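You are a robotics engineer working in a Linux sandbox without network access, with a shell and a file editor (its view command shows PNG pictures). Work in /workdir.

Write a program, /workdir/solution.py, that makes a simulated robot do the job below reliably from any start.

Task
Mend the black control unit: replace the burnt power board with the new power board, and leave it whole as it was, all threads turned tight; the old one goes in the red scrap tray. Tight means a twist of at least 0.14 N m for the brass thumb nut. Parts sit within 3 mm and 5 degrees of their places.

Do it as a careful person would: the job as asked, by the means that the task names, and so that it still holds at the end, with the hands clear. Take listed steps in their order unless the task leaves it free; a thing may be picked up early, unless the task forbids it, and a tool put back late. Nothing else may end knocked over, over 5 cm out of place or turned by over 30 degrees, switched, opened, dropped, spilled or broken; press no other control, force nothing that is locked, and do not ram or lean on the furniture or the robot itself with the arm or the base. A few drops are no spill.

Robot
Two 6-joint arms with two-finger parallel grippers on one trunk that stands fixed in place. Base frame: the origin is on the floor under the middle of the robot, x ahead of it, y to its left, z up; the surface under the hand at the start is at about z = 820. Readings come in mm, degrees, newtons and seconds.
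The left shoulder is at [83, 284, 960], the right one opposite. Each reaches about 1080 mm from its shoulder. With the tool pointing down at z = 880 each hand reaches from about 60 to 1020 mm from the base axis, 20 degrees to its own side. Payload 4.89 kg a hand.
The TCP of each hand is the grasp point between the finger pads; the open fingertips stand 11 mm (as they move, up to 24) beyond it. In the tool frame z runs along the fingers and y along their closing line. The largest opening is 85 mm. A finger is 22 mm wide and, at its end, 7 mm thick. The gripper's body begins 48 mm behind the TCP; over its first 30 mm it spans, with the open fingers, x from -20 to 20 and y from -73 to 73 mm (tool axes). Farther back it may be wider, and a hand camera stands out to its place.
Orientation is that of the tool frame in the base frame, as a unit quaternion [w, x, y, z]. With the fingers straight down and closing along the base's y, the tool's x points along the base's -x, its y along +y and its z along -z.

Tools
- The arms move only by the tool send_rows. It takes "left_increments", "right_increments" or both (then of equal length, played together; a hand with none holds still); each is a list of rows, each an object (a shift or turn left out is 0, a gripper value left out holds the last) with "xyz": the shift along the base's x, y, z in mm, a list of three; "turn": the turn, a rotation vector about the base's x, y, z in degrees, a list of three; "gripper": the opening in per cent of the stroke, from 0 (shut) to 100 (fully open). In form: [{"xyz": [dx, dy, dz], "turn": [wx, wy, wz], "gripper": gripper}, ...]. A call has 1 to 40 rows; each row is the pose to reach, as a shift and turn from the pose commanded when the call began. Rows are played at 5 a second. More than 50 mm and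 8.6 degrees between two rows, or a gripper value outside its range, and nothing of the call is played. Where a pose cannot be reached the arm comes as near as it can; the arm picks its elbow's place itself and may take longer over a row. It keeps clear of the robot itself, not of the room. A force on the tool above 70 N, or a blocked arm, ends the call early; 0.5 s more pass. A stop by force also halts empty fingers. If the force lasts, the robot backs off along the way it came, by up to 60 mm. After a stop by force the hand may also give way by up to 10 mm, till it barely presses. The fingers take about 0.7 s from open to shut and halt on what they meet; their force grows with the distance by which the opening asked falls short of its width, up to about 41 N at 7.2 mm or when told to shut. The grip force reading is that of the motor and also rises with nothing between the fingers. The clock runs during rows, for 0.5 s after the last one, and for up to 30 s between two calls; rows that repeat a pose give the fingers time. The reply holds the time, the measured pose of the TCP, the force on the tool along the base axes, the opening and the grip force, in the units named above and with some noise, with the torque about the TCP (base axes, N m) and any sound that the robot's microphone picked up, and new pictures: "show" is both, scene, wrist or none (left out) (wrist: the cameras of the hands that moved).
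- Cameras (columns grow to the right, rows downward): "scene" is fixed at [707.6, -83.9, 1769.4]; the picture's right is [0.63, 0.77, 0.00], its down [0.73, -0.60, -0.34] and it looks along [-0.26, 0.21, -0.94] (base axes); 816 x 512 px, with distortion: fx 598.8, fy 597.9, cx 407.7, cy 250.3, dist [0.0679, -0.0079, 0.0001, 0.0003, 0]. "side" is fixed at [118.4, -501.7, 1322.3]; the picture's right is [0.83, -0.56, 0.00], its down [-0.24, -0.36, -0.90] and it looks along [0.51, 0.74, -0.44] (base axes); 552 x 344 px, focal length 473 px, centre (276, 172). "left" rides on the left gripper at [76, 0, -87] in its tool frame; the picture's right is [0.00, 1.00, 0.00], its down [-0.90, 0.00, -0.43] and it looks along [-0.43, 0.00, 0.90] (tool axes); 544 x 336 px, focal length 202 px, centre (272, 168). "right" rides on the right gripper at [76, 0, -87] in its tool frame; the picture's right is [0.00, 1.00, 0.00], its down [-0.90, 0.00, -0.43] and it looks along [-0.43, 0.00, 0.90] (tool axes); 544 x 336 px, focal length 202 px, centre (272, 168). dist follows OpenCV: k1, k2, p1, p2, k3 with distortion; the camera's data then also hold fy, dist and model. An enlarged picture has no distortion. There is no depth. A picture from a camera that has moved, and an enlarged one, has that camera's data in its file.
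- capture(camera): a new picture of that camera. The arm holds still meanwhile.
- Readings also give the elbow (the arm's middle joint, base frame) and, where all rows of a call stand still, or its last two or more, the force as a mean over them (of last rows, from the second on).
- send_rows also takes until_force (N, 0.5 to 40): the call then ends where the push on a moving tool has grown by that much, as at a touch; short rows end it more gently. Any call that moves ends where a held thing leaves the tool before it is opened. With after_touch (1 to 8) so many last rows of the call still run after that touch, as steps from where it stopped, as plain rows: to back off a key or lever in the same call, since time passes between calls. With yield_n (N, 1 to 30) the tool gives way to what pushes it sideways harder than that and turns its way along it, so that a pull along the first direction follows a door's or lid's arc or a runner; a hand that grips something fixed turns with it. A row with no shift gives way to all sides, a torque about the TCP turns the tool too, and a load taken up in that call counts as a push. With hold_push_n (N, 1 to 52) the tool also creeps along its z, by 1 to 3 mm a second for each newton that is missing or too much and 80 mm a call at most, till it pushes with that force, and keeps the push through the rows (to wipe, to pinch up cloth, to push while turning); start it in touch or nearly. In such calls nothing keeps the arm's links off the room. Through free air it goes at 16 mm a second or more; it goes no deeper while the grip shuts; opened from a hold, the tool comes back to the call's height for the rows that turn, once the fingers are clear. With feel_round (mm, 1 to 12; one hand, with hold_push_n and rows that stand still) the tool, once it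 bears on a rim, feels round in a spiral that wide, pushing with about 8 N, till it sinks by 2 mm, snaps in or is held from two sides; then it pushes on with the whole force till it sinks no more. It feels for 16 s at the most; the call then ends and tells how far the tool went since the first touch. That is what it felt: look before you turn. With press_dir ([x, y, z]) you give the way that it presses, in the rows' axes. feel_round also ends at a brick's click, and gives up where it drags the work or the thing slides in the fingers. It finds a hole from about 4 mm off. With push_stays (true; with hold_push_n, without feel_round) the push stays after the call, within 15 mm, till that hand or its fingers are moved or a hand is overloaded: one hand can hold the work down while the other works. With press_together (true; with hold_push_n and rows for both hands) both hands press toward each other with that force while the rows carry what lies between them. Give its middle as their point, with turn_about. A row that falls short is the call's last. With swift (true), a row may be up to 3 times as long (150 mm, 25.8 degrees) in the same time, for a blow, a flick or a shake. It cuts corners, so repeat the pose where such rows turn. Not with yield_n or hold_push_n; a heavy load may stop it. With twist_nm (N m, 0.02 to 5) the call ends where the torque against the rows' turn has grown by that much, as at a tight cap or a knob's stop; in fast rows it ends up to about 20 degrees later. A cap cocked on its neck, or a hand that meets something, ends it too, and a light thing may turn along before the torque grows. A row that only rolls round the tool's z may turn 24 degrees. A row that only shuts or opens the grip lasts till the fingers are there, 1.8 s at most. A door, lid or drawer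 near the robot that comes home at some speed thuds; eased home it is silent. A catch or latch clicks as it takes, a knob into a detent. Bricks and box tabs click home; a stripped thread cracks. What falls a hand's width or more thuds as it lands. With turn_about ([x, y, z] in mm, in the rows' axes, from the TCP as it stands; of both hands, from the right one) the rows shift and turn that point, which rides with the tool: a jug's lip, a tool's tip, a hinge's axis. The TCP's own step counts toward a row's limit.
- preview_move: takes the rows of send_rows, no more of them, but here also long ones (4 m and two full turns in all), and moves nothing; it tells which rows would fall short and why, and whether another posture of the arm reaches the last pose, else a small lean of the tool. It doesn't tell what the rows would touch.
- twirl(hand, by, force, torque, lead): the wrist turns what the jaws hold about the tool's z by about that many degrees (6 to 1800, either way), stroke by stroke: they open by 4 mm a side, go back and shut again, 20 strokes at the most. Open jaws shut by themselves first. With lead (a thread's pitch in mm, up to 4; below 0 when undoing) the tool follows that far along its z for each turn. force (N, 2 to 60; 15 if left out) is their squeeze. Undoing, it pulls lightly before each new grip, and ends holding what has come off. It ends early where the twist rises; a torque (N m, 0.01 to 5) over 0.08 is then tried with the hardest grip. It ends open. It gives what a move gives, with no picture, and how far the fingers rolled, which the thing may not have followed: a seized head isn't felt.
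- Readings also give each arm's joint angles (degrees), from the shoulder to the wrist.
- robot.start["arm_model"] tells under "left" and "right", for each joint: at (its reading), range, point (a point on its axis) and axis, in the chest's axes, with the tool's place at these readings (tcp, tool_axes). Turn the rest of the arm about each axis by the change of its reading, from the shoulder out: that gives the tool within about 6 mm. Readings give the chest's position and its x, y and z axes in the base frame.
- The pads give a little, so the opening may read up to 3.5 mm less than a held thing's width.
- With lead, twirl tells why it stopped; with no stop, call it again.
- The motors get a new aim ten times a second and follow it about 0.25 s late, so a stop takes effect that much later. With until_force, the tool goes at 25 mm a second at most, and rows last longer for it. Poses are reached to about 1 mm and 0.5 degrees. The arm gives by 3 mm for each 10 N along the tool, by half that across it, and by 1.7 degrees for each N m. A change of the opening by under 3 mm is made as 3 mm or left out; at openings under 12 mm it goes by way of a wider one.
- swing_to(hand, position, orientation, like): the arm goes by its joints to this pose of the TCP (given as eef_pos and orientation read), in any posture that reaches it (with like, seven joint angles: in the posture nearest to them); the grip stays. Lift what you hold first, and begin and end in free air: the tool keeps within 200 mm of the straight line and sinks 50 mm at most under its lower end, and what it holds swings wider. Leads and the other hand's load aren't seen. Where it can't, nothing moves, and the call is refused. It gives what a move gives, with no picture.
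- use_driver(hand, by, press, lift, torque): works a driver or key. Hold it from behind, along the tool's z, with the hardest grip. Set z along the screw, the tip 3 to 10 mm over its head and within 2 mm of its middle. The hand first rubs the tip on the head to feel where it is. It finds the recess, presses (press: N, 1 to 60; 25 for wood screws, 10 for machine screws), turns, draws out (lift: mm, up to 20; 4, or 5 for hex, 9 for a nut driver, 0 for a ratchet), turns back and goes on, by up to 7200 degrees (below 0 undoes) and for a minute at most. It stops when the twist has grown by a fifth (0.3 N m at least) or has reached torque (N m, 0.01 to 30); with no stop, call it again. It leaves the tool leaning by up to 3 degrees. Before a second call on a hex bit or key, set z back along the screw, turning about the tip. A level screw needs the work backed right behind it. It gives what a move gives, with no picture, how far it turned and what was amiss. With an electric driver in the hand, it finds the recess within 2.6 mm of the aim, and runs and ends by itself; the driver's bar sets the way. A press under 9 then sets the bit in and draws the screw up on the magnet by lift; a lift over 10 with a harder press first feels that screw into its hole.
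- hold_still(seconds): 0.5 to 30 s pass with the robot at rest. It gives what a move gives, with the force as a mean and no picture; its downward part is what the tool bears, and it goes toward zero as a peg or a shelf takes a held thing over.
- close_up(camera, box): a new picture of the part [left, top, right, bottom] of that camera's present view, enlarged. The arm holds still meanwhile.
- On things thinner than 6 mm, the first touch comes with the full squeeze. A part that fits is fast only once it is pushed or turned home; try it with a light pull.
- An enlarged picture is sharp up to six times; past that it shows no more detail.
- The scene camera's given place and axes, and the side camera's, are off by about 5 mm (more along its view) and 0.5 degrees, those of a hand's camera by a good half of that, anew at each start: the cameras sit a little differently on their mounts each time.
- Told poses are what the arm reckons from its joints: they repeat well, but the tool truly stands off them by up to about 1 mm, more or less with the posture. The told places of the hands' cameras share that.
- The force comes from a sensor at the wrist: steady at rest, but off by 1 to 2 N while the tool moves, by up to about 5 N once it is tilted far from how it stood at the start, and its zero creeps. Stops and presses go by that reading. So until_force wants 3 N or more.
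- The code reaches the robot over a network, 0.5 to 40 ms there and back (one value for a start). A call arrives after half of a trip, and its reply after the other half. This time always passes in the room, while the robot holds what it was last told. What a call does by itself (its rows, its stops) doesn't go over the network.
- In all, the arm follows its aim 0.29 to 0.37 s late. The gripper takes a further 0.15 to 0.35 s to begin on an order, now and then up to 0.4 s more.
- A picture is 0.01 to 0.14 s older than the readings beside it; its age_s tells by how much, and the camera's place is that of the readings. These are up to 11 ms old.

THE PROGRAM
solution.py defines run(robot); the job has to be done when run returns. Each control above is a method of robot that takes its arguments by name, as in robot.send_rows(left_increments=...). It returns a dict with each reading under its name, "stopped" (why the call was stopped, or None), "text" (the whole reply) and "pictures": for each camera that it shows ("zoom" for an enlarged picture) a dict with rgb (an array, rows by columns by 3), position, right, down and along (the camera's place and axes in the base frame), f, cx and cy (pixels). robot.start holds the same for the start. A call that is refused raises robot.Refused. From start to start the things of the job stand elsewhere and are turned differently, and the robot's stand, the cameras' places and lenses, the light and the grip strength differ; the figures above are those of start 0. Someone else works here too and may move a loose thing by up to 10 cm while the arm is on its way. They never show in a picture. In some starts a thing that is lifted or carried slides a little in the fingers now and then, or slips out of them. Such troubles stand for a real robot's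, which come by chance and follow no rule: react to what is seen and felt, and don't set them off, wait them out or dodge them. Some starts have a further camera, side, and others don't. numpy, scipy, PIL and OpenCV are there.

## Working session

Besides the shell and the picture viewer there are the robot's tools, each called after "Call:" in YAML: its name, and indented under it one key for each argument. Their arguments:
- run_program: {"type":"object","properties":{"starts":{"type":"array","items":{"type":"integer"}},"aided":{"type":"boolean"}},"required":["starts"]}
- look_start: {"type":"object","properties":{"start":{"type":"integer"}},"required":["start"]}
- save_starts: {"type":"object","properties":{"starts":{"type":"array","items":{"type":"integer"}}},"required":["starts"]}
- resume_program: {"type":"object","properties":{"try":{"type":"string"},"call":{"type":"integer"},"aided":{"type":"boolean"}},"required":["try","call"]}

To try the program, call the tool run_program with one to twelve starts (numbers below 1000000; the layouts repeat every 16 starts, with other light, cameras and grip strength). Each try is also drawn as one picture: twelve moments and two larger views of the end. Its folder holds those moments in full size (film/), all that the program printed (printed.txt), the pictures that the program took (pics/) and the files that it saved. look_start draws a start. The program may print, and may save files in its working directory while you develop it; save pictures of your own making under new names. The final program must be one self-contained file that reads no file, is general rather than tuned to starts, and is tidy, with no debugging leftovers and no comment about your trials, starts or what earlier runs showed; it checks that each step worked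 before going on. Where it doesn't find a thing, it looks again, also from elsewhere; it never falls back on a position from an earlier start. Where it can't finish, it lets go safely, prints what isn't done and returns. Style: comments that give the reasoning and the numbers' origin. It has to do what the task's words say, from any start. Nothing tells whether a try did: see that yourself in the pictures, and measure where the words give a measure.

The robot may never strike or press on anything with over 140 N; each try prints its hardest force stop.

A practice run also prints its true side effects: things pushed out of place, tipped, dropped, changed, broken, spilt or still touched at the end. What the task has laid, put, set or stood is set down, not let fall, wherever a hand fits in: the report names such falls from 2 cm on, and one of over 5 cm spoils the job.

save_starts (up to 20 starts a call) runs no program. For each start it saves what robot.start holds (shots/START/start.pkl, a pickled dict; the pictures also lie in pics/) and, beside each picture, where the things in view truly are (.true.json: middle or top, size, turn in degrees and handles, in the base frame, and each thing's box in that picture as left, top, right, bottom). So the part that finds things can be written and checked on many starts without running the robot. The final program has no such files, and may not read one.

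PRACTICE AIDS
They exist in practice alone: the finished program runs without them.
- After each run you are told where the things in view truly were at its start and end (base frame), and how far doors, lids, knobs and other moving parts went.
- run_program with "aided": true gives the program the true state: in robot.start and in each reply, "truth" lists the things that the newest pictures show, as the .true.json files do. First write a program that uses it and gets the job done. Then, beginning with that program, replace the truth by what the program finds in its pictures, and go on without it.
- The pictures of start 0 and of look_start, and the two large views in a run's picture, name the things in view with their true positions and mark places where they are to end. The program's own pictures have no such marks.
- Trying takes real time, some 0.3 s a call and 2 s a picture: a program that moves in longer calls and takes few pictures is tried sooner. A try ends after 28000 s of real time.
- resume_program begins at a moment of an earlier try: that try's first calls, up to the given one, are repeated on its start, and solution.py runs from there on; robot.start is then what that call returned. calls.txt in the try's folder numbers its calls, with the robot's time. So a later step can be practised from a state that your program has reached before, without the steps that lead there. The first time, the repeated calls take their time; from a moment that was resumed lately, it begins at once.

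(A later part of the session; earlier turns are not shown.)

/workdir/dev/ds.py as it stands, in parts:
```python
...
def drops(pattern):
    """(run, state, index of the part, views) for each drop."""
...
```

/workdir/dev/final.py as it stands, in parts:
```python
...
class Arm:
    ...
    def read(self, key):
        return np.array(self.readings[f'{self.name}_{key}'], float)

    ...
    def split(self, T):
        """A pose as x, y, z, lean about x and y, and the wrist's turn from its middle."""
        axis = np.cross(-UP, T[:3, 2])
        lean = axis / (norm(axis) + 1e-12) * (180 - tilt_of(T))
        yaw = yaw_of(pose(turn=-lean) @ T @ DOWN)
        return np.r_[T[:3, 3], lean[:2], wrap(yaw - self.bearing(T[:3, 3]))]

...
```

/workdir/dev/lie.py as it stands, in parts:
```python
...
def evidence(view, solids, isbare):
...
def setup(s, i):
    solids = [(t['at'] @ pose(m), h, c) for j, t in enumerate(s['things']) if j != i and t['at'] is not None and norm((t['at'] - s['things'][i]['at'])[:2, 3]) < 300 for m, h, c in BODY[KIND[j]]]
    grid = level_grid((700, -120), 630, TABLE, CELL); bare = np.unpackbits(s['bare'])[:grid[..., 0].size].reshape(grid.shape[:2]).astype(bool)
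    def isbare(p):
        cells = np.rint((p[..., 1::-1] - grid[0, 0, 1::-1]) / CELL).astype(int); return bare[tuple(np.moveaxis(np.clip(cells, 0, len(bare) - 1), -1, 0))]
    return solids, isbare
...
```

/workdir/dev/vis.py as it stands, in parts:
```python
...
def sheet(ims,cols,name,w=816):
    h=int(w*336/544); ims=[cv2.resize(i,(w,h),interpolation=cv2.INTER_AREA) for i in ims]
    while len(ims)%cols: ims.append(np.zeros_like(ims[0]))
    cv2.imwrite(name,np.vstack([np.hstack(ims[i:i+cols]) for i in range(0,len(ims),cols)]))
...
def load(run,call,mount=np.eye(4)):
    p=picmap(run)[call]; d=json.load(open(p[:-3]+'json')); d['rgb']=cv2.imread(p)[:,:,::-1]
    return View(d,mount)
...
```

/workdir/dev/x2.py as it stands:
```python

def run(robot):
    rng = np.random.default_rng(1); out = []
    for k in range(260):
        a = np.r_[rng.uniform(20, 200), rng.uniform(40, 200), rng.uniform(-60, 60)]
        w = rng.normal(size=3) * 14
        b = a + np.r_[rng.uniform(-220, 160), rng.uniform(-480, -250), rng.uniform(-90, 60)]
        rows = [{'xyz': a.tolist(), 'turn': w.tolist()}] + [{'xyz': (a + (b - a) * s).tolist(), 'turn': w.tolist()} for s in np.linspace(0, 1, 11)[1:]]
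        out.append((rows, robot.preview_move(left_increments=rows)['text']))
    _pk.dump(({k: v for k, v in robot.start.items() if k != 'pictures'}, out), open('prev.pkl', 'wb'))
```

View /workdir/dev/a.png

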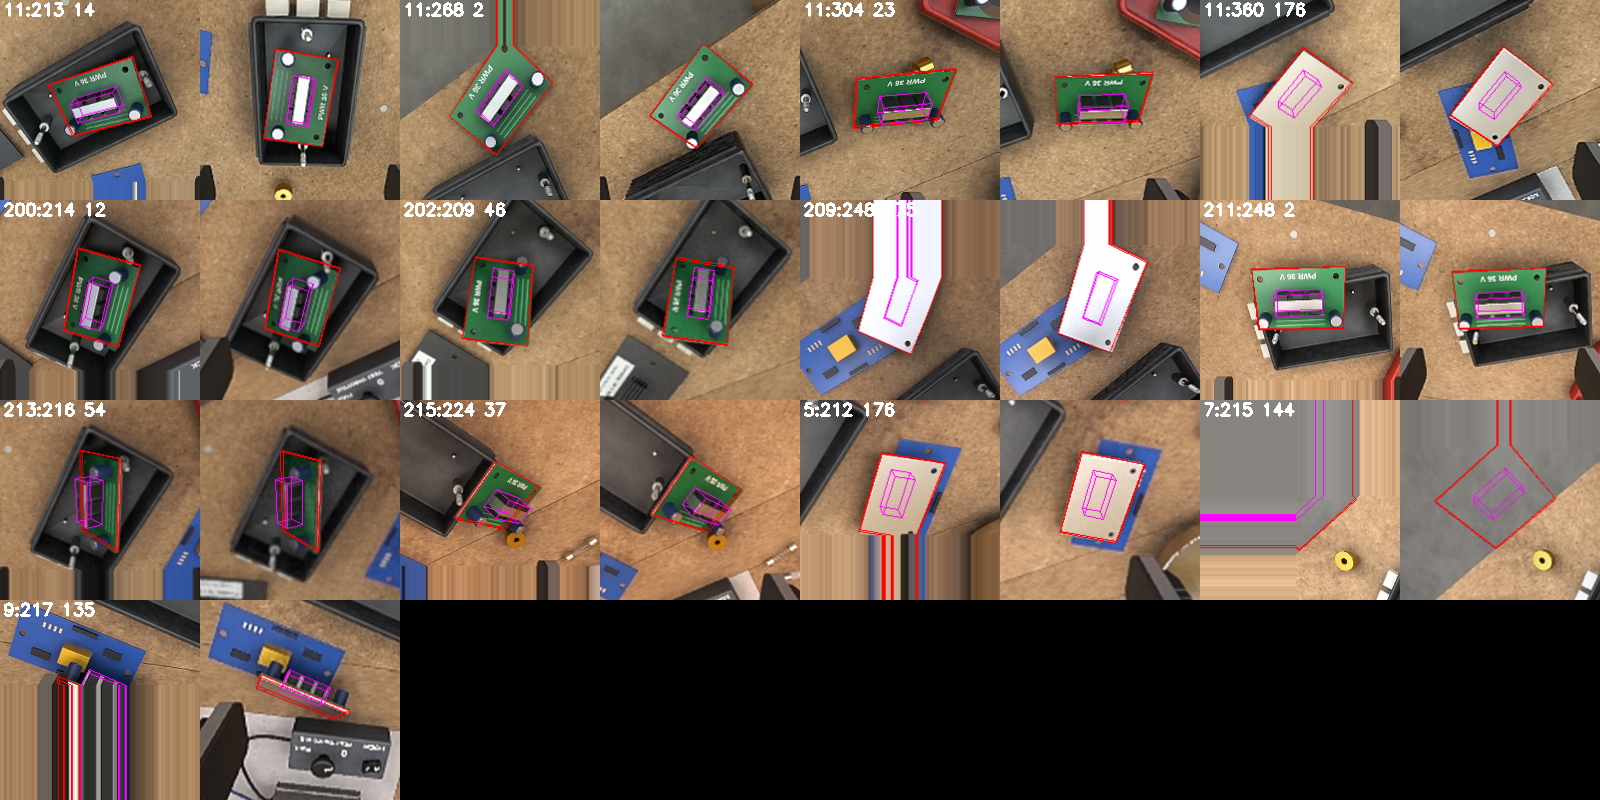

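```bash
cd /workdir/dev; cat > t32.py <<'E'
exec(open('/workdir/dev/lie.py').read().split("if __name__ == '__main__':\n    import mult")[0])
run,c,s,i,views=drops(sys.argv[1])[0]; solids,isbare=setup(s,i); ims=[]
for v in views[:3]:
    cam,maps,depth,px=evidence(v,solids,isbare)
    ims+=[v.rgb[...,::-1].astype(np.uint8),(np.dstack([maps[3],maps[0],maps[4]])*255).astype(np.uint8)]
sheet(ims[0::2]+ims[1::2],3,'/workdir/dev/b.png',w=544)
E
python t32.py 031_start7; OMP_NUM_THREADS=1 python lie.py '032_start*'
```

```text
1:158 lid q 12249 tilt 39 mid [617.  37. 847.] t 7
1:563 lid q 10474 tilt 24 mid [ 733. -129.  841.] t 6
1:616 lid q 10888 tilt 39 mid [634.  35. 845.] t 7
1:789 lid q 13734 tilt 3 mid [709.  -5. 828.] t 7
1:825 lid q 9522 tilt 39 mid [ 565. -103.  851.] t 8
1:880 lid q 13960 tilt 27 mid [535.  18. 847.] t 7
1:965 logic q 8895 tilt 1 mid [ 631. -157.  825.] t 5
1:1001 logic q 8892 tilt 1 mid [608.  -3. 873.] t 6
1:1055 logic q 9168 tilt 2 mid [ 615. -144.  827.] t 6
1:1091 logic q 8094 tilt 3 mid [711. -10. 827.] t 6
1:1127 logic q 8145 tilt 29 mid [707. -11. 854.] t 6
11:157 lid q 3019 tilt 19 mid [ 623. -144.  878.] t 8
11:213 lid q 8059 tilt 43 mid [ 535. -163.  848.] t 8
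11:292 lid q 12279 tilt 23 mid [581. -34. 851.] t 8
11:348 lid q 13955 tilt 10 mid [717. -82. 839.] t 8
11:403 lid q 5785 tilt 18 mid [ 640. -168.  879.] t 8
11:457 lid q 9400 tilt 39 mid [ 735. -197.  849.] t 8
15:188 logic q 9147 tilt 1 mid [661. -54. 872.] t 6
15:243 logic q 8773 tilt 12 mid [ 722. -145.  834.] t 6
2:184 logic q 8027 tilt 33 mid [530. -61. 873.] t 6
2:276 logic q 8740 tilt 2 mid [ 541. -166.  827.] t 6
2:312 logic q 9861 tilt 175 mid [ 610. -147.  824.] t 6
5:153 lid q 10331 tilt 40 mid [565. -13. 848.] t 8
7:156 lid q 9166 tilt 18 mid [ 653. -151.  871.] t 7
7:211 lid q 9869 tilt 38 mid [645. -84. 853.] t 7
7:303 lid q 11069 tilt 39 mid [ 748. -237.  849.] t 7
8:158 lid q 6710 tilt 38 mid [ 792. -197.  849.] t 7
9:159 lid q 9351 tilt 41 mid [ 814. -181.  848.] t 7
```

View /workdir/dev/b.png

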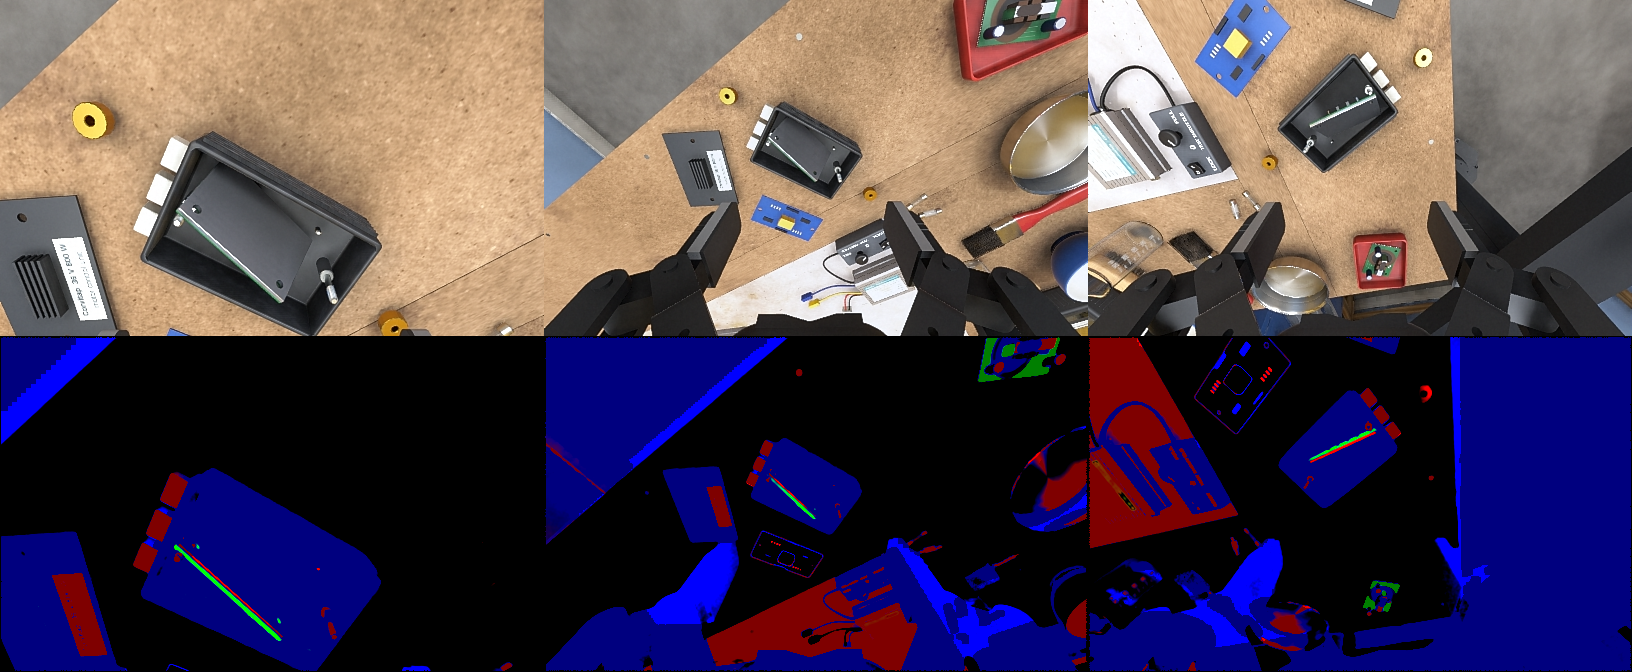

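View /workdir/dev/a.png

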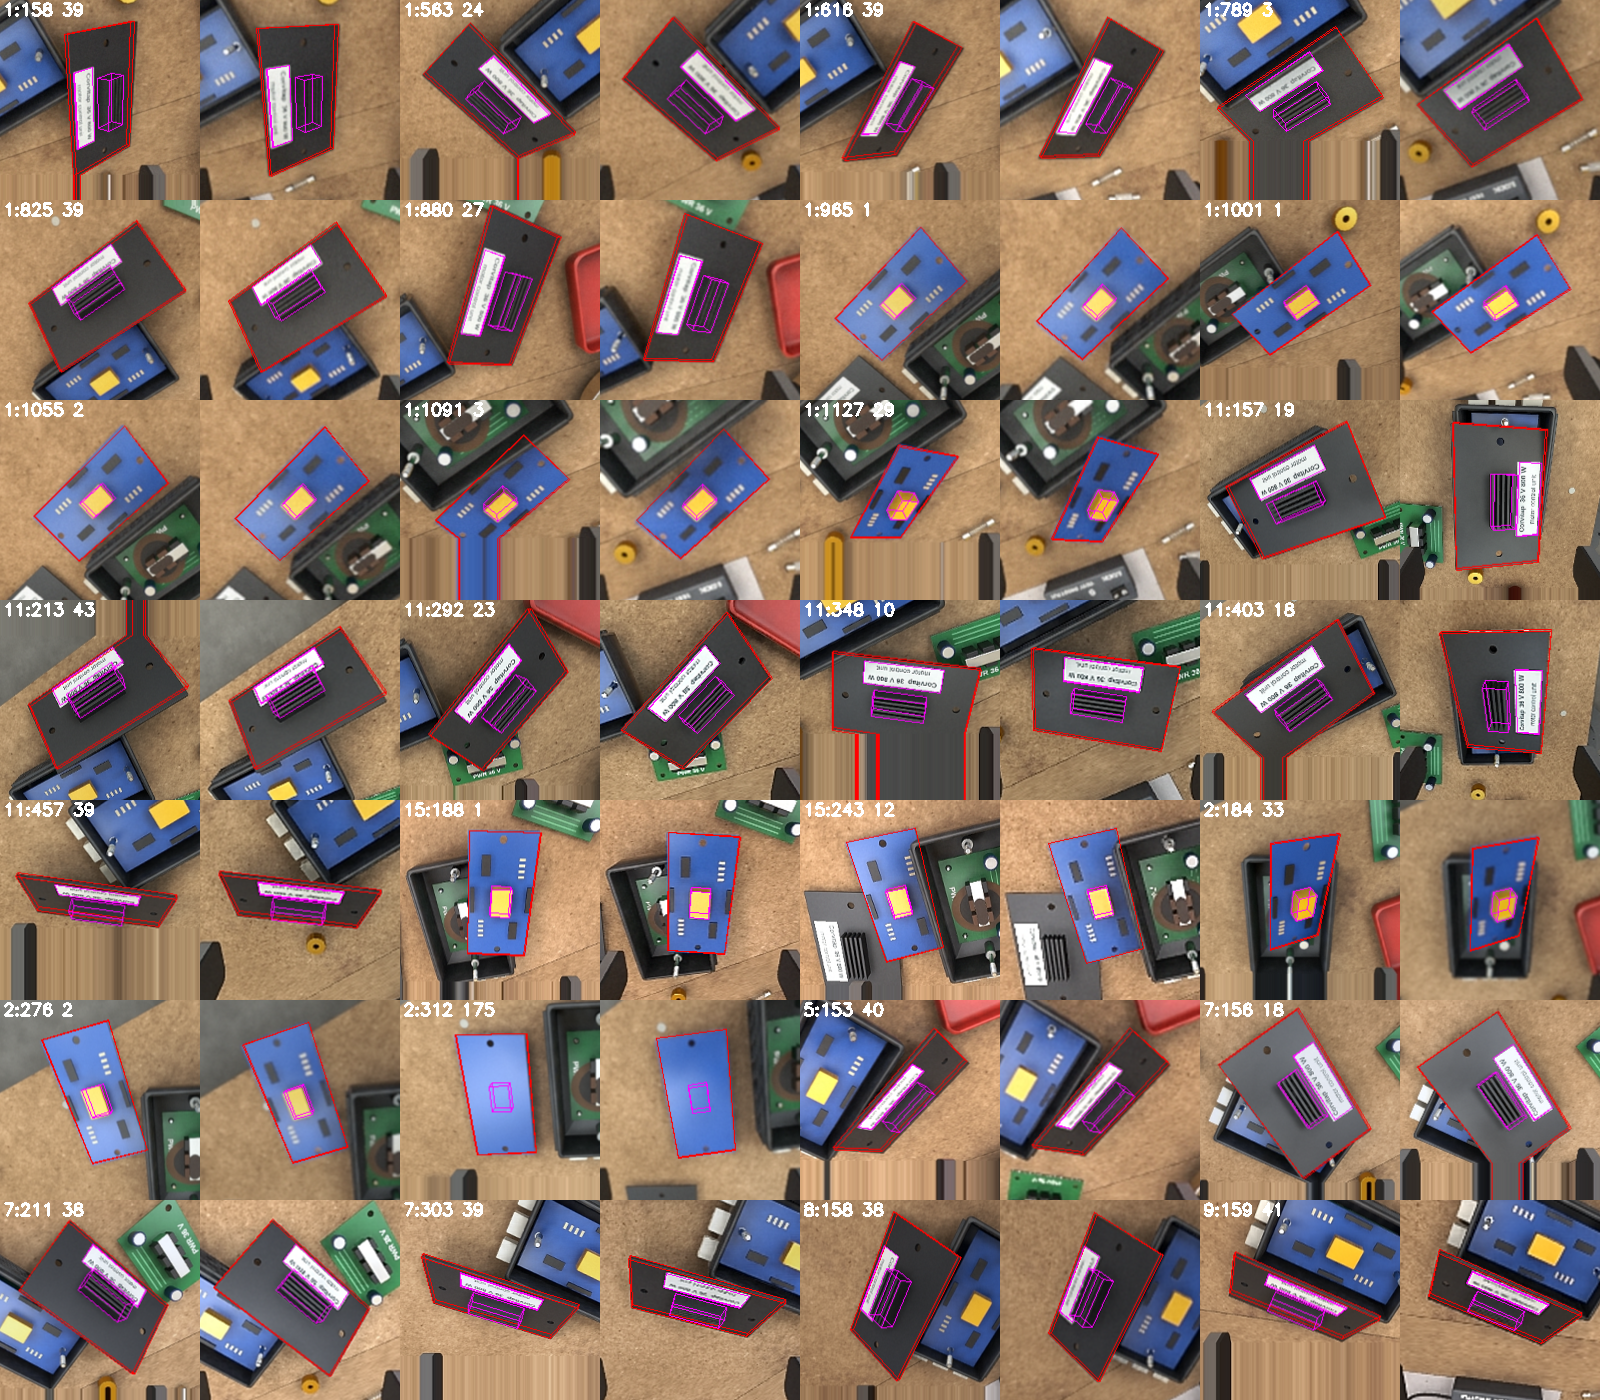

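```bash
cd /workdir/dev; tail -14 ../runs/032_start1/log.txt | cut -c1-200; echo; grep -n "SETBACK\|parking\|locate" ../runs/031_start211/log.txt | tail -12 | cut -c1-160; grep -n "straddle" ../runs/031_start211/log.txt | tail -3 | cut -c1-200; grep -l preview *.py | head -3
```

```text
1150 t1401.7 r grasp.straddle.feel n10 [710.9  -4.1 894.3 -23.   15.4 -22.6] e [0.  0.4 0. ] 0.21 F [-0.3  0.2 -0.2] Mz 0.05 w 29.0  
1151 t1403.9 r grasp.straddle.feel n8 [710.8  -4.1 871.8 -23.   15.4 -22.6] e [-0.1  0.4 -0.5] 0.21 F [-0.6  0.2 -0.6] Mz 0.08 w 29.0  
1152 t1405.9 r grasp.clasp.set_fingers n2 [710.9  -4.1 872.  -22.9  15.3 -22.6] e [ 0.   0.4 -0.3] 0.17 F [-0.6 -0.1  0.1] Mz 0.06 w 18.2  
      fit 1153 grasp.clasp.seeming_grip LOGIC q 0.68 [703.82 -14.81 846.63  -3.24 -22.67  14.34] d [ 0.22  0.44  0.34 -0.38  0.91 -0.14]
      slide logic board fetch.grasp.g 0.55 [-0.22  0.44 -0.34] [-0.91 -0.14  0.38]
1154 t1408.0 r fetch.lift.draw n6 [710.4  -2.6 876.4 -27.9  18.4 -22.7] e [-1.9 -0.3 -0.3] 0.23 F [-0.7  0.2 -0.8] Mz 0.09 w 18.2  
1155 t1408.8 r fetch.lift.move n6 [710.5  -2.5 876.5 -27.9  18.4 -22.7] e [ -1.8  -0.2 -30.2] 0.23 F [-0.3  0.2 -0.8] Mz 0.07 w 18.2  right hand out of reach, approached as far as the arm can: row 1 (
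1156 t1410.0 r fetch.lift.move n7 [709.8  -3.5 886.5 -27.8  18.1 -22.5] e [ -2.5  -1.2 -20.2] 0.45 F [-0.7 -0.3 -1.1] Mz 0.04 w 18.2  right hand out of reach, approached as far as the arm can: row 3 (
1157 t1411.1 r fetch.lift.move n5 [709.9  -4.7 891.4 -27.6  18.  -22.6] e [ -2.4  -2.4 -15.3] 0.64 F [-0.5  0.2 -1.4] Mz 0.05 w 18.2  right hand out of reach, approached as far as the arm can: row 2 (
SETBACK 1157 the right arm did not get where it was sent (None)
1158 t1411.9 r let_go.rise.move n3 [708.6  -5.  901.1 -27.7  17.9 -22.5] e [ -1.3  -0.3 -30.9] 0.16 F [-1.3  0.3 -1.2] Mz 0.09 w 18.2  right hand out of reach, approached as far as the arm can: row 1 
1159 t1412.7 r let_go.rise.move n3 [707.3  -5.6 908.6 -27.4  17.7 -22.4] e [ -2.6  -0.9 -23.4] 0.36 F [-0.9 -0.4 -1.5] Mz 0.05 w 18.2  right hand out of reach, approached as far as the arm can: row 1 
1160 t1413.5 r let_go.rise.move n2 [707.   -6.2 914.3 -27.4  17.5 -22.4] e [ -2.9  -1.5 -17.7] 0.54 F [-0.8  0.2 -1.6] Mz 0.08 w 18.2  right hand out of reach, approached as far as the arm can: row 1 
SETBACK 1160 the right arm did not get where it was sent (None)

356:      fit 300 locate.find.confirm POWER q 0.96 [ 989.63 -236.58  819.97  -88.25   -0.      0.01] d [ 0.07 -0.37 -0.03  0.01 -0.    0.01]
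357:      fit 300 locate.find.confirm POWER q 0.65 [ 989.63 -236.56  819.95   91.76    0.     -0.01] d [ 0.02  0.   -0.02  0.01 -0.   -0.  ]
359:      fit 302 g.locate.confirm POWER q 0.91 [ 990.2  -236.55  820.06  -88.3    -0.05    0.01] d [-0.02  0.57  0.06 -0.05 -0.05  0.01]
360:      fit 302 g.locate.confirm POWER q 0.64 [ 990.19 -236.55  820.14   91.73    0.08   -0.01] d [-0.    0.01  0.08  0.03  0.03 -0.01]
362:      fit 306 g.locate.confirm POWER q 0.94 [ 989.47 -236.5   819.93  -88.27    0.01   -0.01] d [-0.07 -0.73 -0.07  0.03  0.01 -0.01]
363:      fit 306 g.locate.confirm POWER q 0.64 [ 989.47 -236.46  819.88   91.71   -0.02    0.02] d [ 0.04 -0.01 -0.04 -0.02 -0.01  0.01]
365:      fit 310 g.locate.confirm POWER q 0.94 [ 989.49 -236.97  819.85  -88.23    0.01    0.01] d [ 0.47  0.01 -0.15  0.04  0.01  0.01]
366:      fit 310 g.locate.confirm POWER q 0.64 [ 989.52 -236.98  819.7    91.79   -0.02   -0.01] d [-0.01 -0.04 -0.15  0.02 -0.01 -0.01]
367:      locate new power board [ 989.38 -236.78  820.    -88.23    0.      0.  ] sits False
370:SETBACK 314 there is no bare place within reach for the new power board
373:SETBACK 316 there is no bare place within reach for the new power board
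376:SETBACK 318 there is no bare place within reach for the new power board
338:289 t540.8 r grasp.straddle.move n2 [ 917.5 -223.1  932.    -0.2    0.1  -94.2] e [-0.8 -0.1  0. ] 0.43 F [-0.9  0.5  0.2] Mz 0.0 w 30.4  
339:290 t544.4 r grasp.straddle.feel n15 [ 917.4 -223.3  869.2   -0.2    0.1  -94.2] e [-0.9 -0.3 -0.3] 0.43 F [-0.7  0.  -0.2] Mz 0.01 w 30.4  
340:291 t546.7 r grasp.straddle.feel n8 [ 917.6 -223.3  851.1   -0.2    0.1  -94.2] e [-0.7 -0.3 -0.4] 0.43 F [-1.   0.5 -0.2] Mz 0.01 w 30.4  
e9.py
lib1.py
x2.py
```

```bash
cd /workdir/dev; grep "^115[58] " ../runs/032_start1/log.txt | cut -c100-400; sed -n 341,350p ../runs/031_start211/log.txt | cut -c1-200; grep -n -B2 -A4 preview x2.py | head -30; python - <<'E'
exec(open('/workdir/dev/vis.py').read())
import zlib
s=pickle.loads(zlib.decompress(list(pickle.load(open('/workdir/runs/031_start211/states.pkl','rb')).values())[0]))
for j in s['start']['arm_model']['right'].items(): print(j[0], np.round(j[1],2).tolist() if not isinstance(j[1],dict) else j[1])
E
```

```text
F [-0.3  0.2 -0.8] Mz 0.07 w 18.2  right hand out of reach, approached as far as the arm can: row 1 (row 1: joint 3 at its end (1 is at the shoulder); shor
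 F [-1.3  0.3 -1.2] Mz 0.09 w 18.2  right hand out of reach, approached as far as the arm can: row 1 (row 1: joint 3 at its end (1 is at the shoulder); shor
292 t548.1 r grasp.clasp.set_fingers n2 [ 917.6 -223.3  851.1   -0.2    0.1  -94.2] e [-0.7 -0.3 -0.4] 0.43 F [-1.   0.7  0.1] Mz 0.02 w 0.0  
SETBACK 292 the new power board is not in the fingers
293 t549.6 r recover.let_go.set_fingers n2 [ 917.6 -223.3  851.1   -0.2    0.1  -94.2] e [-0.7 -0.3 -0.4] 0.43 F [-1.   0.4 -0.1] Mz 0.02 w 8.1  
294 t551.2 r let_go.rise.move n5 [ 917.8 -223.2  932.    -0.2    0.1  -94.2] e [-0.5 -0.2  0. ] 0.43 F [-0.7  0.8 -0.1] Mz 0.0 w 8.1  
295 t553.1 r find.travel.move n6 [ 908.6 -226.8  980.1    0.    -0.2   -0.3] e [-0.5  0.1  0.1] 0.36 F [-1.4  0.5 -0.3] Mz -0.02 w 85.1  
      fit 296 locate.find.confirm POWER q 0.00 [ 915.02 -223.02  820.    -89.28    0.     -0.  ] d [ 0.02 -3.26 -0.    0.38  0.   -0.  ]
      fit 296 locate.find.confirm POWER q 0.00 [ 915.02 -223.02  820.     90.73   -0.      0.  ] d [-0.    0.01 -0.    0.   -0.    0.  ]
      fit 296 locate.find.confirm POWER q 0.00 [ 915.83 -223.01  818.75  -89.37    0.96   -0.1 ] d [ 0.01 -2.46 -1.25  0.29  0.96 -0.1 ]
      fit 296 locate.find.confirm POWER q 0.00 [ 915.83 -223.01  818.75   90.63   -0.96    0.1 ] d [-0.  0. -0.  0. -0.  0.]
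      seek 297 820.0 [(0.88, array([ 989.29, -235.98,  -88.  ]))]
7-        b = a + np.r_[rng.uniform(-220, 160), rng.uniform(-480, -250), rng.uniform(-90, 60)]
8-        rows = [{'xyz': a.tolist(), 'turn': w.tolist()}] + [{'xyz': (a + (b - a) * s).tolist(), 'turn': w.tolist()} for s in np.linspace(0, 1, 11)[1:]]
9:        out.append((rows, robot.preview_move(left_increments=rows)['text']))
10-    _pk.dump(({k: v for k, v in robot.start.items() if k != 'pictures'}, out), open('prev.pkl', 'wb'))
at [5.76, 3.21, 0.0, 97.91, 101.19, 89.99, 5.76]
range [[-170.0, 170.0], [-95.0, 112.0], [0.0, 0.0], [2.0, 164.0], [-66.0, 273.0], [-170.0, 170.0], [-175.0, 175.0]]
point [[60.0, -420.0, 0.0], [46.1, -282.7, 0.0], [46.1, -282.7, 0.0], [83.0, -410.7, 424.3], [465.6, -372.0, 348.7], [452.9, -245.7, 348.7], [552.5, -235.6, 248.9]]
axis [[0.0, 0.0, 1.0], [-0.1, 0.99, 0.0], [0.0, 0.0, 0.0], [-0.1, 0.99, 0.0], [0.1, -0.99, 0.0], [-0.99, -0.1, -0.0], [0.0, 0.0, -1.0]]Traceback (most recent call last):
  File "<stdin>", line 4, in <module>
    return _wrapfunc(a, 'round', decimals=decimals, out=out)
    return _wrapit(obj, method, *args, **kwds)
    result = getattr(arr, method)(*args, **kwds)
numpy._core._exceptions._UFuncOutputCastingError: Cannot cast ufunc 'multiply' output from dtype('float64') to dtype('bool') with casting rule 'same_kind'
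```

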